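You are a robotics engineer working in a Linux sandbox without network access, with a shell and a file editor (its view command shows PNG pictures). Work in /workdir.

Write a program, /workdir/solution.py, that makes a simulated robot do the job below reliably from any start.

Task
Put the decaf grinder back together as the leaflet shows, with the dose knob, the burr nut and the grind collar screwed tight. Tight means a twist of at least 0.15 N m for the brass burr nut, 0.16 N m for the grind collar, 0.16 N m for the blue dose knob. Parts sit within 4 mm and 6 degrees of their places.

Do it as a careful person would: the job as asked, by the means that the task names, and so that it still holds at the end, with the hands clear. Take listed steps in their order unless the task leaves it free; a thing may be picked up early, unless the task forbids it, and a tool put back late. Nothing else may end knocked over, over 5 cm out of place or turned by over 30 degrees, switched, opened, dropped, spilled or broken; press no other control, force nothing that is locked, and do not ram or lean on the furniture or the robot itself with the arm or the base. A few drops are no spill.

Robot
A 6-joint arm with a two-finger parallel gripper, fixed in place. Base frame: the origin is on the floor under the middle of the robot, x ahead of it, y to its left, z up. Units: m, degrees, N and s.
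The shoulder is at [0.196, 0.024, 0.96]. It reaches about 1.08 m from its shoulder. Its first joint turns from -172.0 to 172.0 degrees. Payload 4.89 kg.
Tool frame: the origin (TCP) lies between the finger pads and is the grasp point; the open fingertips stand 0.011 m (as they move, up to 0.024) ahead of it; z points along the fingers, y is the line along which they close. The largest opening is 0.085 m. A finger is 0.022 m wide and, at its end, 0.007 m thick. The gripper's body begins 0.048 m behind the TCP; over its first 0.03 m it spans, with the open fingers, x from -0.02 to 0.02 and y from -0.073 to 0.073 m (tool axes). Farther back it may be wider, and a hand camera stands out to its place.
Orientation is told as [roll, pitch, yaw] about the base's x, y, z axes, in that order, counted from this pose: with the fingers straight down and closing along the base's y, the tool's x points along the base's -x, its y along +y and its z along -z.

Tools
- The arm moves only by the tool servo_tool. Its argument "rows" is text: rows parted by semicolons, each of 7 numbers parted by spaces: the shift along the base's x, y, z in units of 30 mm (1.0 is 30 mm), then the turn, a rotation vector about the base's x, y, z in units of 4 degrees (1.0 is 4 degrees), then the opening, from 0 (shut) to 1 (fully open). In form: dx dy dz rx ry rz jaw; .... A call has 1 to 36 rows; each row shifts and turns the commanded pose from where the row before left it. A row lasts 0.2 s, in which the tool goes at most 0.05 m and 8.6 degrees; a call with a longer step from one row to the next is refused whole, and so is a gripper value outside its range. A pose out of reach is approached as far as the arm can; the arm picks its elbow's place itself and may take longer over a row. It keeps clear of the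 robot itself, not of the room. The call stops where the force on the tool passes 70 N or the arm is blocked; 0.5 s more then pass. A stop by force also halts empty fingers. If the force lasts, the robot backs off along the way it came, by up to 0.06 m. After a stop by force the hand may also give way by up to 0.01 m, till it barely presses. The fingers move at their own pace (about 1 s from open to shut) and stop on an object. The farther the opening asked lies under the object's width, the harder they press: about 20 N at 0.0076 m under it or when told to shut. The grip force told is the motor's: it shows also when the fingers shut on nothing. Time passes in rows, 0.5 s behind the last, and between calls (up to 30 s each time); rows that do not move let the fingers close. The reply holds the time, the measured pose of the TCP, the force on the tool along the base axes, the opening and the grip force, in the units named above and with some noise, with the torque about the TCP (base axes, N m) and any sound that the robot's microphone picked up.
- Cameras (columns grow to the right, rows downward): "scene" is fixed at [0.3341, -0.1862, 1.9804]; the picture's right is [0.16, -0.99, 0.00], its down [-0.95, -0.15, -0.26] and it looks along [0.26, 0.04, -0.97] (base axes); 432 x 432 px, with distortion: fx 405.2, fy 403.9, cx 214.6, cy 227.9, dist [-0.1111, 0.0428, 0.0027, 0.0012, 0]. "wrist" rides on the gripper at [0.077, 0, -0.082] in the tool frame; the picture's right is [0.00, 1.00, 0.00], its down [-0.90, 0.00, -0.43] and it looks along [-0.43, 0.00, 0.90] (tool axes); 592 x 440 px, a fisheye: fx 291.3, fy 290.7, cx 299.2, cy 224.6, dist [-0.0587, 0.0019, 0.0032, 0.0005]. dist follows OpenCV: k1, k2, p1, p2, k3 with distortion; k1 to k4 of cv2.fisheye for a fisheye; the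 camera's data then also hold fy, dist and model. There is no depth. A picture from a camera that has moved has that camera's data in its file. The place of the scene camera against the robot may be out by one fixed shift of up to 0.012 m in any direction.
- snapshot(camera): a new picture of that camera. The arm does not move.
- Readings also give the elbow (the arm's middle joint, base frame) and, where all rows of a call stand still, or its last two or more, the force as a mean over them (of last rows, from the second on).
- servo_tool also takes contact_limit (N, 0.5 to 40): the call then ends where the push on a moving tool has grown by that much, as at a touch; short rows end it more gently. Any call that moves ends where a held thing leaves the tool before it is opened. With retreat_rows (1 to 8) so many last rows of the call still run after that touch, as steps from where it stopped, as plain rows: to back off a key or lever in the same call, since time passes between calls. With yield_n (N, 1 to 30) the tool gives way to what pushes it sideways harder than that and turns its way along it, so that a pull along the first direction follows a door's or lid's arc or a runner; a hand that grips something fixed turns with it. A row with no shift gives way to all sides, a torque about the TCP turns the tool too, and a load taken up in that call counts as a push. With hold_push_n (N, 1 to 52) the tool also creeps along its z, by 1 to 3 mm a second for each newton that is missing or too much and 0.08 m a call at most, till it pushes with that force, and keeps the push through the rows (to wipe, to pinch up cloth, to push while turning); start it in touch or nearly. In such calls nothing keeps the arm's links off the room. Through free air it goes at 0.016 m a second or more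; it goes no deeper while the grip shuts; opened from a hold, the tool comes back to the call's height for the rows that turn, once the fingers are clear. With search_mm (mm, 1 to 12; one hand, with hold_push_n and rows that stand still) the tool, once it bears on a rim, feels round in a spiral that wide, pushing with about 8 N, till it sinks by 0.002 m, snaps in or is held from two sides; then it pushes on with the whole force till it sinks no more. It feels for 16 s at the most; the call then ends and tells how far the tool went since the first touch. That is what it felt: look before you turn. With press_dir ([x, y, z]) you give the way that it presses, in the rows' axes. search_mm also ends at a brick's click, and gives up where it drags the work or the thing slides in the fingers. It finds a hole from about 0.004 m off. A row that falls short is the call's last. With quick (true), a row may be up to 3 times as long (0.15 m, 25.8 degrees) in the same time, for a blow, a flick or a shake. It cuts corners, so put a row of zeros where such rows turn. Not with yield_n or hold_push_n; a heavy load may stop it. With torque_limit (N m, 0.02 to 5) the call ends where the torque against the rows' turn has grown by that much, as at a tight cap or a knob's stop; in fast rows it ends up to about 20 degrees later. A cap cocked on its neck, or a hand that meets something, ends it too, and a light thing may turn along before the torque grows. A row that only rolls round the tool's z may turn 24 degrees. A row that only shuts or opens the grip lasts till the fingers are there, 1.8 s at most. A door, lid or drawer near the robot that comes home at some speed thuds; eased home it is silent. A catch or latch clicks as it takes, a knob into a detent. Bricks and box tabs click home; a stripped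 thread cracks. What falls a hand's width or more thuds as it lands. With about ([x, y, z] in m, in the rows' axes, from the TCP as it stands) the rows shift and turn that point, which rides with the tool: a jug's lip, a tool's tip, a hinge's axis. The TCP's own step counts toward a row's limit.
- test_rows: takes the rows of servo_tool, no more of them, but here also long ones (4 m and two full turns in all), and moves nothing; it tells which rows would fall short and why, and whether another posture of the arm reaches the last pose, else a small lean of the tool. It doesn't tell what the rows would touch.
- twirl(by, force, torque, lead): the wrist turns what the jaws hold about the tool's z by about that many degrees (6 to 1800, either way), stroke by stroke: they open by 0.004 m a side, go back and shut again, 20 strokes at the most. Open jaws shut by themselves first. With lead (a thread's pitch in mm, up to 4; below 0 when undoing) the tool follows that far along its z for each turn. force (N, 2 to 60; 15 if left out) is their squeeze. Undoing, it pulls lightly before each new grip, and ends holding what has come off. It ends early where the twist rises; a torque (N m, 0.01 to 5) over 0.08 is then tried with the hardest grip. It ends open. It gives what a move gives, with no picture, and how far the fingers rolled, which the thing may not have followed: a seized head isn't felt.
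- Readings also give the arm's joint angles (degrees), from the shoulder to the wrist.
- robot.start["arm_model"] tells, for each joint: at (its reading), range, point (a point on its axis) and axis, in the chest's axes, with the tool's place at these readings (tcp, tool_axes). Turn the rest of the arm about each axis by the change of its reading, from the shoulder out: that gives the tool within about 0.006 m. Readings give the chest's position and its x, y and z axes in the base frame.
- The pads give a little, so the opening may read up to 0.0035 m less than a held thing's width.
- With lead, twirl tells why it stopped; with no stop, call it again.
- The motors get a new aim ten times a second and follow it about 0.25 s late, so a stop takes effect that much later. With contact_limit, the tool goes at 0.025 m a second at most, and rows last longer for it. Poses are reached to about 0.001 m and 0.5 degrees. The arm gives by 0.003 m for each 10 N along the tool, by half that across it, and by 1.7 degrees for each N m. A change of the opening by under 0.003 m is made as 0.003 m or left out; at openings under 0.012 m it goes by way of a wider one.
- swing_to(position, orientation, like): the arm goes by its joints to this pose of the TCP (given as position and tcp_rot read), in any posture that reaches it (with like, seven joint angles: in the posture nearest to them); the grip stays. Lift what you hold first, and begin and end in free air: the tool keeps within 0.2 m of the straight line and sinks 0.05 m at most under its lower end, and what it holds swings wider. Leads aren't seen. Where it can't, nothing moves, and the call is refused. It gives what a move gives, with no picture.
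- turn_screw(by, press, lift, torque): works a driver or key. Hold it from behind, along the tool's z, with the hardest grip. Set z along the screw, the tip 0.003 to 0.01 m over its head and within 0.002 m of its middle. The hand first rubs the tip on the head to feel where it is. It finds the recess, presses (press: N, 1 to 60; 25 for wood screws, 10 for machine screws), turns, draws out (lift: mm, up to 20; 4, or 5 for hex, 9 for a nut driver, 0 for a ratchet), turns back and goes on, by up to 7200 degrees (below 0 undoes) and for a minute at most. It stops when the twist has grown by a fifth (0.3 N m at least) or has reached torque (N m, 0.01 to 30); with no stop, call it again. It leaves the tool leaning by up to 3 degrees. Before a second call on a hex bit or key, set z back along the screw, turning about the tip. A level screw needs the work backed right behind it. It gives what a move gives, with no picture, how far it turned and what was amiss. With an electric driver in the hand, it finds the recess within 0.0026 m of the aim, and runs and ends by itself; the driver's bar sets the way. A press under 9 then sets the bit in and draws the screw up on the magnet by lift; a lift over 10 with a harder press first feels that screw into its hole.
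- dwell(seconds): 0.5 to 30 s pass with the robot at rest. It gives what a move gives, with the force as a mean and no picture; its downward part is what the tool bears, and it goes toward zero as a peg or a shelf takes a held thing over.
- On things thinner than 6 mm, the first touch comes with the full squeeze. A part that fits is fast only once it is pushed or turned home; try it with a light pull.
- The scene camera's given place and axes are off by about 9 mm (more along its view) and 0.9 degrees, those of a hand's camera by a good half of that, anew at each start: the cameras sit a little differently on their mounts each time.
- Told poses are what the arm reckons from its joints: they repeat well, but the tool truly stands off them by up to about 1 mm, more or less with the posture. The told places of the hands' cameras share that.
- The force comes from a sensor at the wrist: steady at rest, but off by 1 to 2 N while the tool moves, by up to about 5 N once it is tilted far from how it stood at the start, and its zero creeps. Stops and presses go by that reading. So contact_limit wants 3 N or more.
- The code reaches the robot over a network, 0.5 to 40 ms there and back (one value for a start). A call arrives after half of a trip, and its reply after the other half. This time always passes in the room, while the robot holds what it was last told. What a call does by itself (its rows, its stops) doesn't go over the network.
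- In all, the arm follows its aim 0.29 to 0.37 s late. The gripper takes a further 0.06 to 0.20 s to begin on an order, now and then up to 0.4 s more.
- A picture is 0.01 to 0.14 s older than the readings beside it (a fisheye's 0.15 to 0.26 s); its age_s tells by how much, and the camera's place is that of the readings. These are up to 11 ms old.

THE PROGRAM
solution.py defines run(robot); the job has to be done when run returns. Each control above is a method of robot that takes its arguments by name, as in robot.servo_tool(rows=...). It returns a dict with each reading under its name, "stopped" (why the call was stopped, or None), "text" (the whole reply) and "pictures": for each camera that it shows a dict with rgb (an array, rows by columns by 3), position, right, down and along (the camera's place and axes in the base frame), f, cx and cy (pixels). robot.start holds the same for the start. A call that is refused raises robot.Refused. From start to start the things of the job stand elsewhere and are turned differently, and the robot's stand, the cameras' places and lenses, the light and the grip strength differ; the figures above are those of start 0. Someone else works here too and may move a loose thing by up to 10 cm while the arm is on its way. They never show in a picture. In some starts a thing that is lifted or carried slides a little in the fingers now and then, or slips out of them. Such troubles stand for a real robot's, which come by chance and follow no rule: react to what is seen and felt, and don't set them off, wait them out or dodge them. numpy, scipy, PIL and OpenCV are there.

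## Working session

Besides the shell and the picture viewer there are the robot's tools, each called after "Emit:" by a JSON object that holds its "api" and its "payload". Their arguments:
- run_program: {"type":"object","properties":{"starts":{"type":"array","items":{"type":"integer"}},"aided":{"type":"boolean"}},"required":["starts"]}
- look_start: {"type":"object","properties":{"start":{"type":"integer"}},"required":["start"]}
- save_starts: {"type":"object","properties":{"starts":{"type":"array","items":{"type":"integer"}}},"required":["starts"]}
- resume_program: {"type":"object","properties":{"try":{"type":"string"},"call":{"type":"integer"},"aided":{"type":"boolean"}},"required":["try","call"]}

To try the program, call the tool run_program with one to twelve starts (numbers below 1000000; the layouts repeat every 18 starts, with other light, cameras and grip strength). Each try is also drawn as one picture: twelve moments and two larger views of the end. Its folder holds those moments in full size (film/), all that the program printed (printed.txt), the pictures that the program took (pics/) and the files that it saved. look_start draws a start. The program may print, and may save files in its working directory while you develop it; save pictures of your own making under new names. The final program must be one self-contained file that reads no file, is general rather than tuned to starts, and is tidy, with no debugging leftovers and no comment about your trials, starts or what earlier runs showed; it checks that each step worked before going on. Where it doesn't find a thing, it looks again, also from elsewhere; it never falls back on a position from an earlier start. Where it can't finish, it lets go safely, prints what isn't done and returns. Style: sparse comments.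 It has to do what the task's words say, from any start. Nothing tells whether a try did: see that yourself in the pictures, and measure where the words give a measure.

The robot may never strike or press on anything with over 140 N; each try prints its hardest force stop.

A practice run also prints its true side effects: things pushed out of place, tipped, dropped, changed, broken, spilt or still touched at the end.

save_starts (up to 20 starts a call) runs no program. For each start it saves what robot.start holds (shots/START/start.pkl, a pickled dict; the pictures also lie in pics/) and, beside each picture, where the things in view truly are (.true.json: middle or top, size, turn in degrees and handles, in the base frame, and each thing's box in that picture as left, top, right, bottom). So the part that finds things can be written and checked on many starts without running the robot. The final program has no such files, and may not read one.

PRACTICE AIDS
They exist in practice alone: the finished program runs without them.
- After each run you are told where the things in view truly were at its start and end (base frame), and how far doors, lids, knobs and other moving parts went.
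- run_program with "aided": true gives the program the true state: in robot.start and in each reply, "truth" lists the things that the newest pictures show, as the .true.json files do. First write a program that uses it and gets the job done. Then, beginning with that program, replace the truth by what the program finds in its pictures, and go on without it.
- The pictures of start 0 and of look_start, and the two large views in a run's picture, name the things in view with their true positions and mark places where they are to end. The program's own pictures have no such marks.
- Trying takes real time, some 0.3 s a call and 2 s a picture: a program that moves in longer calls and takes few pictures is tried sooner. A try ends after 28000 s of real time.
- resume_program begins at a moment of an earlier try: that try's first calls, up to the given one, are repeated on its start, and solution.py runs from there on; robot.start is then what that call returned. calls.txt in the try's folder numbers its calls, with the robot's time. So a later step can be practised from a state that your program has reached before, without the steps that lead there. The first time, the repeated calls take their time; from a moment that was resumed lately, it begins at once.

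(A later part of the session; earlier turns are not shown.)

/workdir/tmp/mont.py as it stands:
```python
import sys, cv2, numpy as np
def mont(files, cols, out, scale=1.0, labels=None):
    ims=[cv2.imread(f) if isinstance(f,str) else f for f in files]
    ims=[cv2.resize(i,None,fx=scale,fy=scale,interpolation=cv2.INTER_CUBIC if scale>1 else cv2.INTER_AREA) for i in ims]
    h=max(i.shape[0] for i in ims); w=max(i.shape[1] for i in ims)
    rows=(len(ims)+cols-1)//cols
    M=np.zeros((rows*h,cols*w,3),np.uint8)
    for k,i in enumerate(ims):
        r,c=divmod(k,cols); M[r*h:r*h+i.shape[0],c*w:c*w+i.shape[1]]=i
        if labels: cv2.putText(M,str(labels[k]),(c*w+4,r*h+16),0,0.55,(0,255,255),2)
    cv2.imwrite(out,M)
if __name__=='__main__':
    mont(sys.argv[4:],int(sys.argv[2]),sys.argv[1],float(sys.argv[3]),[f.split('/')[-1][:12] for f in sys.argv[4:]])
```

Emit:
{"api": "run_program", "payload": {"starts": [74,76,77,79,80,81,82,83,84,85,86,87], "aided": true}}

```text
start 74: the program ran to its end; ended at 1031 s after 352 calls; force stops 0; side effects: none; picture: runs/018_start74/film.png
truly, at the start (base frame, m): grounds pan middle [0.611, -0.289, 0.753], turned -86.0 degrees; dosing star middle [0.751, -0.147, 0.753], turned -86.0 degrees; green sweeper middle [0.628, -0.43, 0.748], turned -22.0 degrees; clear doser ring middle [0.759, -0.264, 0.771], turned -75.0 degrees; silver doser lid middle [0.764, -0.411, 0.755], turned -115.0 degrees; lower burr middle [0.75, 0.166, 0.753], turned 129.0 degrees; upper burr carrier middle [0.877, 0.173, 0.767], turned -58.0 degrees; red stop pin middle [0.568, 0.111, 0.763], turned -9.0 degrees; bean hopper middle [0.927, -0.186, 0.795], turned -75.0 degrees; finger guard middle [0.596, -0.115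, 0.77], turned 160.0 degrees; black hopper lid middle [0.946, -0.404, 0.755], turned -66.0 degrees; blue dose knob middle [0.588, 0.067, 0.747], turned 120.0 degrees; brass burr nut middle [0.693, 0.454, 0.747], turned -118.0 degrees; grind collar middle [0.891, 0.31, 0.769], turned -89.0 degrees
truly, at the end (base frame, m): grounds pan middle [0.692, 0.0, 0.771], turned -90.0 degrees; clear doser ring middle [0.7, 0.0, 0.866], turned -60.0 degrees; silver doser lid middle [0.7, 0.0, 0.906], turned -85.0 degrees; red stop pin middle [0.82, -0.069, 0.913], turned -84.0 degrees; bean hopper middle [0.82, 0.0, 1.014], turned -60.0 degrees; black hopper lid middle [0.82, -0.001, 1.073], turned -50.0 degrees; grind collar middle [0.82, 0.0, 0.947], turned -104.0 degrees; decaf grinder body middle [0.807, -0.002, 0.845], turned -90.0 degrees
The grinder is assembled.
time 1031.1 calls 352 cpu 73

start 76: the program ran to its end; ended at 1161 s after 387 calls; force stops 0; side effects: none; picture: runs/018_start76/film.png
truly, at the start (base frame, m): grounds pan middle [0.599, -0.353, 0.753], turned -4.0 degrees; dosing star middle [0.742, -0.197, 0.753], turned -84.0 degrees; green sweeper middle [0.594, -0.125, 0.748], turned 111.0 degrees; clear doser ring middle [0.722, -0.316, 0.771], turned -88.0 degrees; silver doser lid middle [0.706, -0.528, 0.755], turned -171.0 degrees; lower burr middle [0.753, 0.116, 0.753], turned -161.0 degrees; small spring middle [0.559, 0.028, 0.756], turned 85.0 degrees; upper burr carrier middle [0.88, 0.127, 0.767], turned -63.0 degrees; red stop pin middle [0.686, 0.137, 0.763], turned -96.0 degrees; bean hopper middle [0.957, -0.501, 0.79], turned -1.0 degrees; finger guard middle [0.72, -0.419, 0.77], turned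 127.0 degrees; black hopper lid middle [0.904, -0.368, 0.755], turned -91.0 degrees; blue dose knob middle [0.591, 0.222, 0.747], turned 172.0 degrees; brass burr nut middle [0.7, 0.336, 0.747], turned -27.0 degrees; grind collar middle [0.851, 0.312, 0.769], turned 138.0 degrees
truly, at the end (base frame, m): grounds pan middle [0.692, -0.051, 0.771], turned -90.0 degrees; clear doser ring middle [0.7, -0.05, 0.866], turned -72.0 degrees; silver doser lid middle [0.701, -0.05, 0.906], turned -140.0 degrees; red stop pin middle [0.82, -0.119, 0.913], turned 174.0 degrees; bean hopper middle [0.82, -0.051, 1.014], turned 27.0 degrees; black hopper lid middle [0.82, -0.051, 1.073], turned -76.0 degrees; grind collar middle [0.82, -0.05, 0.947], turned 128.0 degrees; decaf grinder body middle [0.806, -0.052, 0.845], turned -90.0 degrees
star: it is not where it was
hopper: it does not lie as it did
hopper: it does not lie as it did
hopper: it does not lie as it did
The grinder is assembled.
time 1161.2 calls 387 cpu 80

start 77: the program ran to its end; ended at 1018 s after 357 calls; force stops 0; side effects: none; picture: runs/018_start77/film.png
truly, at the start (base frame, m): grounds pan middle [0.517, -0.409, 0.753], turned 11.0 degrees; dosing star middle [0.678, -0.276, 0.753], turned -40.0 degrees; green sweeper middle [0.547, -0.298, 0.748], turned -140.0 degrees; clear doser ring middle [0.644, -0.415, 0.771], turned -86.0 degrees; silver doser lid middle [0.623, -0.584, 0.755], turned -56.0 degrees; lower burr middle [0.685, 0.066, 0.753], turned 136.0 degrees; upper burr carrier middle [0.807, 0.055, 0.767], turned -82.0 degrees; red stop pin middle [0.469, -0.157, 0.763], turned 38.0 degrees; bean hopper middle [0.853, -0.27, 0.795], turned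 -108.0 degrees; finger guard middle [0.776, -0.618, 0.77], turned -170.0 degrees; black hopper lid middle [0.793, -0.418, 0.755], turned -94.0 degrees; blue dose knob middle [0.577, 0.223, 0.747], turned 65.0 degrees; brass burr nut middle [0.501, 0.237, 0.747], turned -64.0 degrees; grind collar middle [0.777, 0.212, 0.769], turned -91.0 degrees
truly, at the end (base frame, m): grounds pan middle [0.591, -0.1, 0.771], turned -90.0 degrees; clear doser ring middle [0.6, -0.1, 0.866], turned -71.0 degrees; silver doser lid middle [0.599, -0.099, 0.906], turned -26.0 degrees; bean hopper middle [0.72, -0.1, 1.014], turned -107.0 degrees; black hopper lid middle [0.72, -0.099, 1.073], turned -79.0 degrees; grind collar middle [0.72, -0.1, 0.947], turned -113.0 degrees; decaf grinder body middle [0.707, -0.101, 0.845], turned -90.0 degrees
The grinder is assembled.
time 1017.6 calls 357 cpu 72

start 79: the program ran to its end; ended at 1061 s after 361 calls; force stops 0; side effects: none; picture: runs/018_start79/film.png
truly, at the start (base frame, m): grounds pan middle [0.504, -0.186, 0.753], turned -14.0 degrees; dosing star middle [0.648, -0.126, 0.753], turned -101.0 degrees; green sweeper middle [0.489, -0.057, 0.748], turned 61.0 degrees; clear doser ring middle [0.642, -0.252, 0.771], turned -112.0 degrees; silver doser lid middle [0.569, -0.393, 0.755], turned -100.0 degrees; lower burr middle [0.681, 0.217, 0.753], turned -89.0 degrees; small spring middle [0.467, 0.094, 0.748], turned 40.0 degrees; small spring middle [0.639, 0.285, 0.748], turned -19.0 degrees; small spring middle [0.451, 0.05, 0.748], turned -29.0 degrees; upper burr carrier middle [0.797, 0.268, 0.767], turned -167.0 degrees; red stop pin middle [0.615, 0.342, 0.763], turned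 -159.0 degrees; bean hopper middle [0.835, -0.117, 0.795], turned -72.0 degrees; finger guard middle [0.858, -0.386, 0.77], turned -125.0 degrees; black hopper lid middle [0.78, -0.265, 0.755], turned -90.0 degrees; blue dose knob middle [0.479, 0.327, 0.747], turned 2.0 degrees; brass burr nut middle [0.474, 0.219, 0.747], turned -73.0 degrees
truly, at the end (base frame, m): grounds pan middle [0.592, 0.05, 0.771], turned -89.0 degrees; clear doser ring middle [0.601, 0.05, 0.866], turned -83.0 degrees; silver doser lid middle [0.601, 0.05, 0.906], turned -55.0 degrees; bean hopper middle [0.721, 0.049, 1.014], turned -58.0 degrees; black hopper lid middle [0.721, 0.049, 1.073], turned -60.0 degrees; grind collar middle [0.72, 0.05, 0.947], turned 134.0 degrees; decaf grinder body middle [0.707, 0.048, 0.845], turned -90.0 degrees
The grinder is assembled.
time 1060.8 calls 361 cpu 70

start 80: the program ran to its end; ended at 1241 s after 428 calls; force stops 0; side effects: none; picture: runs/018_start80/film.png
truly, at the start (base frame, m): grounds pan middle [0.612, -0.306, 0.753], turned -3.0 degrees; dosing star middle [0.704, -0.153, 0.753], turned -67.0 degrees; green sweeper middle [0.59, -0.005, 0.748], turned 46.0 degrees; clear doser ring middle [0.787, -0.303, 0.771], turned -103.0 degrees; silver doser lid middle [0.65, -0.483, 0.755], turned 17.0 degrees; lower burr middle [0.747, 0.134, 0.753], turned -128.0 degrees; small spring middle [0.627, 0.306, 0.748], turned 161.0 degrees; small spring middle [0.727, 0.451, 0.748], turned 47.0 degrees; upper burr carrier middle [0.876, 0.173, 0.767], turned -65.0 degrees; red stop pin middle [0.647, 0.424, 0.763], turned -105.0 degrees; bean hopper middle [0.933, -0.17, 0.795], turned -115.0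 degrees; finger guard middle [0.862, -0.535, 0.77], turned -47.0 degrees; black hopper lid middle [1.055, -0.386, 0.755], turned -104.0 degrees; blue dose knob middle [0.576, 0.062, 0.747], turned -43.0 degrees; brass burr nut middle [0.93, 0.297, 0.747], turned 3.0 degrees; grind collar middle [0.855, 0.424, 0.769], turned -173.0 degrees
truly, at the end (base frame, m): grounds pan middle [0.692, -0.001, 0.771], turned -90.0 degrees; dosing star middle [0.7, 0.0, 0.848], turned -30.0 degrees; clear doser ring middle [0.7, 0.0, 0.866], turned -86.0 degrees; silver doser lid middle [0.7, 0.001, 0.906], turned 47.0 degrees; bean hopper middle [0.82, 0.0, 1.014], turned -100.0 degrees; finger guard middle [0.82, 0.0, 1.023], turned -17.0 degrees; black hopper lid middle [1.097, -0.434, 0.755], turned -105.0 degrees; grind collar middle [0.82, 0.0, 0.947], turned 160.0 degrees; decaf grinder body middle [0.807, -0.001, 0.845], turned -90.0 degrees
hopper lid: it is not where it was
hopper lid: it cannot be gripped where it seems to be
Stopped: the hopper lid was not found. Not done: hopper lid.
time 1241.4 calls 428 cpu 200

start 81: the program ran to its end; ended at 1081 s after 379 calls; force stops 0; side effects: none; picture: runs/018_start81/film.png
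truly, at the start (base frame, m): grounds pan middle [0.674, -0.337, 0.753], turned 10.0 degrees; dosing star middle [0.773, -0.196, 0.753], turned -129.0 degrees; green sweeper middle [0.69, -0.195, 0.748], turned -88.0 degrees; clear doser ring middle [0.856, -0.346, 0.771], turned -91.0 degrees; silver doser lid middle [0.719, -0.519, 0.755], turned -165.0 degrees; lower burr middle [0.679, 0.379, 0.753], turned 6.0 degrees; upper burr carrier middle [0.899, 0.137, 0.767], turned 150.0 degrees; red stop pin middle [0.861, 0.222, 0.763], turned 96.0 degrees; bean hopper middle [0.95, -0.221, 0.795], turned -86.0 degrees; finger guard middle [0.854, -0.491, 0.77], turned 45.0 degrees; black hopper lid middle [1.104, -0.228, 0.755], turned 108.0 degrees; blue dose knob middle [0.803, 0.219, 0.747], turned -66.0 degrees; brass burr nut middle [0.659, -0.007, 0.747], turned 136.0 degrees; grind collar middle [0.892, 0.362, 0.769], turned -17.0 degrees
truly, at the end (base frame, m): grounds pan middle [0.742, -0.049, 0.771], turned -90.0 degrees; clear doser ring middle [0.749, -0.05, 0.866], turned -76.0 degrees; silver doser lid middle [0.748, -0.05, 0.906], turned -135.0 degrees; bean hopper middle [0.869, -0.049, 1.014], turned -72.0 degrees; black hopper lid middle [0.868, -0.049, 1.073], turned 108.0 degrees; grind collar middle [0.87, -0.05, 0.947], turned -44.0 degrees; decaf grinder body middle [0.857, -0.051, 0.845], turned -90.0 degrees
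The grinder is assembled.
time 1081.2 calls 379 cpu 75

start 82: the program ran to its end; ended at 1586 s after 606 calls; force stops 0; side effects: none; picture: runs/018_start82/film.png
truly, at the start (base frame, m): grounds pan middle [0.52, -0.276, 0.753], turned -155.0 degrees; dosing star middle [0.666, -0.144, 0.753], turned -87.0 degrees; green sweeper middle [0.58, -0.15, 0.748], turned 62.0 degrees; clear doser ring middle [0.682, -0.263, 0.771], turned -14.0 degrees; silver doser lid middle [0.647, -0.444, 0.755], turned 105.0 degrees; lower burr middle [0.703, 0.183, 0.753], turned 16.0 degrees; upper burr carrier middle [0.849, 0.169, 0.767], turned -89.0 degrees; red stop pin middle [0.544, 0.115, 0.763], turned -4.0 degrees; bean hopper middle [0.937, -0.105, 0.778], turned 37.0 degrees; finger guard middle [0.816, -0.362, 0.77], turned -53.0 degrees; black hopper lid middle [0.941, -0.329, 0.755], turned -71.0 degrees; blue dose knob middle [0.535, 0.192, 0.747], turned -132.0 degrees; brass burr nut middle [0.664, 0.299, 0.747], turned -170.0 degrees; grind collar middle [0.806, 0.321, 0.769], turned 2.0 degrees
truly, at the end (base frame, m): grounds pan middle [0.642, 0.0, 0.771], turned -90.0 degrees; clear doser ring middle [0.651, 0.0, 0.866], turned 9.0 degrees; silver doser lid middle [0.651, 0.0, 0.906], turned 133.0 degrees; red stop pin middle [0.77, -0.069, 0.913], turned 81.0 degrees; bean hopper middle [0.77, -0.001, 1.014], turned 33.0 degrees; black hopper lid middle [0.771, 0.0, 1.073], turned -54.0 degrees; grind collar middle [0.77, 0.0, 0.947], turned -24.0 degrees; decaf grinder body middle [0.757, -0.002, 0.845], turned -90.0 degrees
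ring: it does not go down on its seat
ring: it slipped out of the fingers
nut: it does not take on its thread
nut: the fingers missed it
nut: it slipped out of the fingers
spring 1: it is not where it was
The grinder is assembled.
time 1586.5 calls 606 cpu 158

start 83: the program ran to its end; ended at 1164 s after 392 calls; force stops 0; side effects: none; picture: runs/018_start83/film.png
truly, at the start (base frame, m): grounds pan middle [0.551, -0.184, 0.753], turned -5.0 degrees; dosing star middle [0.664, -0.089, 0.753], turned -87.0 degrees; green sweeper middle [0.532, -0.066, 0.748], turned -68.0 degrees; clear doser ring middle [0.693, -0.204, 0.771], turned -100.0 degrees; silver doser lid middle [0.659, -0.397, 0.755], turned -106.0 degrees; lower burr middle [0.519, 0.202, 0.753], turned -111.0 degrees; small spring middle [0.598, 0.363, 0.748], turned 175.0 degrees; small spring middle [0.537, 0.062, 0.748], turned -42.0 degrees; upper burr carrier middle [0.845, 0.205, 0.767], turned 161.0 degrees; red stop pin middle [0.753, 0.198, 0.763], turned -42.0 degrees; bean hopper middle [0.847, -0.108, 0.795], turned -81.0 degrees; finger guard middle [0.527, -0.33, 0.77], turned -175.0 degrees; black hopper lid middle [0.949, -0.38, 0.755], turned 145.0 degrees; blue dose knob middle [0.88, 0.384, 0.747], turned 138.0 degrees; brass burr nut middle [0.826, 0.427, 0.747], turned -150.0 degrees; grind collar middle [0.629, 0.494, 0.769], turned 134.0 degrees
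truly, at the end (base frame, m): grounds pan middle [0.642, 0.049, 0.771], turned -90.0 degrees; clear doser ring middle [0.651, 0.05, 0.866], turned -85.0 degrees; silver doser lid middle [0.651, 0.049, 0.906], turned -76.0 degrees; bean hopper middle [0.77, 0.05, 1.014], turned -66.0 degrees; black hopper lid middle [0.77, 0.049, 1.073], turned 175.0 degrees; grind collar middle [0.77, 0.05, 0.947], turned 107.0 degrees; decaf grinder body middle [0.757, 0.048, 0.845], turned -90.0 degrees
knob: it does not take on its thread
The grinder is assembled.
time 1164.0 calls 392 cpu 72

start 84: the program ran to its end; ended at 1183 s after 371 calls; force stops 0; side effects: none; picture: runs/018_start84/film.png
truly, at the start (base frame, m): grounds pan middle [0.274, -0.443, 0.753], turned -47.0 degrees; dosing star middle [0.503, -0.427, 0.753], turned -134.0 degrees; green sweeper middle [0.363, -0.358, 0.748], turned -34.0 degrees; clear doser ring middle [0.379, -0.505, 0.771], turned -142.0 degrees; silver doser lid middle [0.288, -0.641, 0.755], turned 60.0 degrees; lower burr middle [0.517, -0.178, 0.753], turned -123.0 degrees; upper burr carrier middle [0.745, -0.25, 0.767], turned -123.0 degrees; red stop pin middle [0.48, -0.361, 0.763], turned 87.0 degrees; bean hopper middle [0.741, -0.585, 0.79], turned 136.0 degrees; finger guard middle [0.417, -0.809, 0.77], turned 166.0 degrees; black hopper lid middle [0.489, -0.677, 0.755], turned -156.0 degrees; blue dose knob middle [0.802, 0.01, 0.747], turned 59.0 degrees; grind collar middle [0.88, -0.133, 0.769], turned 75.0 degrees
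truly, at the end (base frame, m): grounds pan middle [0.56, -0.277, 0.771], turned -135.0 degrees; clear doser ring middle [0.566, -0.282, 0.866], turned -113.0 degrees; silver doser lid middle [0.566, -0.283, 0.906], turned 105.0 degrees; bean hopper middle [0.651, -0.368, 1.014], turned 136.0 degrees; black hopper lid middle [0.651, -0.368, 1.073], turned -126.0 degrees; grind collar middle [0.651, -0.368, 0.947], turned 46.0 degrees; decaf grinder body middle [0.64, -0.359, 0.845], turned -135.0 degrees
star: it is not where it was
The grinder is assembled.
time 1183.3 calls 371 cpu 69

start 85: the program ran to its end; ended at 1388 s after 526 calls; force stops 0; side effects: none; picture: runs/018_start85/film.png
truly, at the start (base frame, m): grounds pan middle [0.622, -0.308, 0.753], turned 3.0 degrees; dosing star middle [0.694, -0.156, 0.753], turned -52.0 degrees; green sweeper middle [0.59, -0.117, 0.748], turned -132.0 degrees; clear doser ring middle [0.745, -0.27, 0.771], turned -90.0 degrees; silver doser lid middle [0.776, -0.391, 0.755], turned -1.0 degrees; lower burr middle [0.557, -0.008, 0.753], turned -153.0 degrees; small spring middle [0.589, 0.096, 0.748], turned 115.0 degrees; upper burr carrier middle [0.901, 0.214, 0.767], turned 9.0 degrees; red stop pin middle [0.827, 0.138, 0.763], turned -67.0 degrees; bean hopper middle [0.769, -0.131, 0.779], turned -103.0 degrees; finger guard middle [0.956, -0.349, 0.77], turned 127.0 degrees; black hopper lid middle [1.084, -0.258, 0.755], turned 54.0 degrees; blue dose knob middle [0.811, 0.302, 0.747], turned -144.0 degrees; brass burr nut middle [0.785, 0.192, 0.747], turned -39.0 degrees; grind collar middle [0.84, 0.411, 0.769], turned 22.0 degrees
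truly, at the end (base frame, m): grounds pan middle [0.692, 0.0, 0.771], turned -90.0 degrees; clear doser ring middle [0.701, 0.0, 0.866], turned -75.0 degrees; silver doser lid middle [0.701, 0.001, 0.906], turned 29.0 degrees; red stop pin middle [0.82, -0.069, 0.913], turned -7.0 degrees; bean hopper middle [0.821, 0.0, 1.014], turned -115.0 degrees; black hopper lid middle [0.822, 0.0, 1.073], turned 102.0 degrees; grind collar middle [0.82, 0.0, 0.947], turned -6.0 degrees; decaf grinder body middle [0.807, -0.001, 0.845], turned -90.0 degrees
nut: it does not take on its thread
nut: the fingers missed it
nut: the fingers missed it
nut: the fingers missed it
nut: the fingers met something on their way
hopper lid: it is not where it was
The grinder is assembled.
time 1388.2 calls 526 cpu 119

start 86: the program ran to its end; ended at 1054 s after 350 calls; force stops 0; side effects: none; picture: runs/018_start86/film.png
truly, at the start (base frame, m): grounds pan middle [0.186, -0.423, 0.753], turned -41.0 degrees; dosing star middle [0.317, -0.38, 0.753], turned -157.0 degrees; green sweeper middle [0.334, -0.236, 0.748], turned 71.0 degrees; clear doser ring middle [0.27, -0.511, 0.771], turned -136.0 degrees; silver doser lid middle [0.146, -0.61, 0.755], turned -16.0 degrees; lower burr middle [0.663, 0.032, 0.753], turned 161.0 degrees; upper burr carrier middle [0.668, -0.202, 0.767], turned -150.0 degrees; red stop pin middle [0.577, -0.287, 0.763], turned -109.0 degrees; bean hopper middle [0.608, -0.623, 0.79], turned -176.0 degrees; finger guard middle [0.384, -0.825, 0.77], turned -106.0 degrees; black hopper lid middle [0.342, -0.637, 0.755], turned -144.0 degrees; blue dose knob middle [0.862, -0.055, 0.747], turned -148.0 degrees; brass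 burr nut middle [0.624, -0.126, 0.747], turned 70.0 degrees; grind collar middle [0.793, -0.129, 0.769], turned 139.0 degrees; decaf grinder body middle [0.499, -0.359, 0.845], turned -135.0 degrees
truly, at the end (base frame, m): grounds pan middle [0.418, -0.278, 0.771], turned -135.0 degrees; dosing star middle [0.424, -0.283, 0.848], turned -135.0 degrees; clear doser ring middle [0.424, -0.283, 0.866], turned -106.0 degrees; silver doser lid middle [0.425, -0.283, 0.906], turned 29.0 degrees; bean hopper middle [0.509, -0.368, 1.014], turned -176.0 degrees; black hopper lid middle [0.509, -0.367, 1.073], turned -114.0 degrees; grind collar middle [0.509, -0.368, 0.947], turned 109.0 degrees; decaf grinder body middle [0.499, -0.359, 0.845], turned -135.0 degrees
The grinder is assembled.
time 1053.5 calls 350 cpu 73

start 87: the program ran to its end; ended at 1176 s after 345 calls; force stops 0; side effects: none; picture: runs/018_start87/film.png
truly, at the start (base frame, m): grounds pan middle [0.411, -0.209, 0.753], turned 71.0 degrees; dosing star middle [0.535, -0.148, 0.753], turned 100.0 degrees; green sweeper middle [0.39, -0.004, 0.748], turned -57.0 degrees; clear doser ring middle [0.545, -0.27, 0.771], turned -90.0 degrees; silver doser lid middle [0.498, -0.401, 0.755], turned 22.0 degrees; lower burr middle [0.558, 0.166, 0.753], turned -3.0 degrees; small spring middle [0.414, 0.364, 0.748], turned -43.0 degrees; small spring middle [0.365, 0.098, 0.748], turned 17.0 degrees; upper burr carrier middle [0.661, 0.145, 0.767], turned 7.0 degrees; red stop pin middle [0.499, 0.125, 0.763], turned -127.0 degrees; bean hopper middle [0.855, -0.064, 0.79], turned 3.0 degrees; finger guard middle [0.855, -0.381, 0.77], turned -84.0 degrees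; black hopper lid middle [0.715, -0.306, 0.755], turned -82.0 degrees; blue dose knob middle [0.386, 0.208, 0.747], turned 29.0 degrees; brass burr nut middle [0.554, 0.443, 0.747], turned 1.0 degrees; grind collar middle [0.58, 0.3, 0.769], turned 72.0 degrees
truly, at the end (base frame, m): grounds pan middle [0.493, 0.0, 0.771], turned -90.0 degrees; clear doser ring middle [0.5, 0.0, 0.866], turned -60.0 degrees; silver doser lid middle [0.5, 0.0, 0.906], turned 65.0 degrees; bean hopper middle [0.62, 0.0, 1.014], turned 2.0 degrees; black hopper lid middle [0.62, -0.001, 1.073], turned -67.0 degrees; grind collar middle [0.62, 0.0, 0.947], turned 42.0 degrees; decaf grinder body middle [0.607, -0.002, 0.845], turned -90.0 degrees
The grinder is assembled.
time 1176.4 calls 345 cpu 67
```

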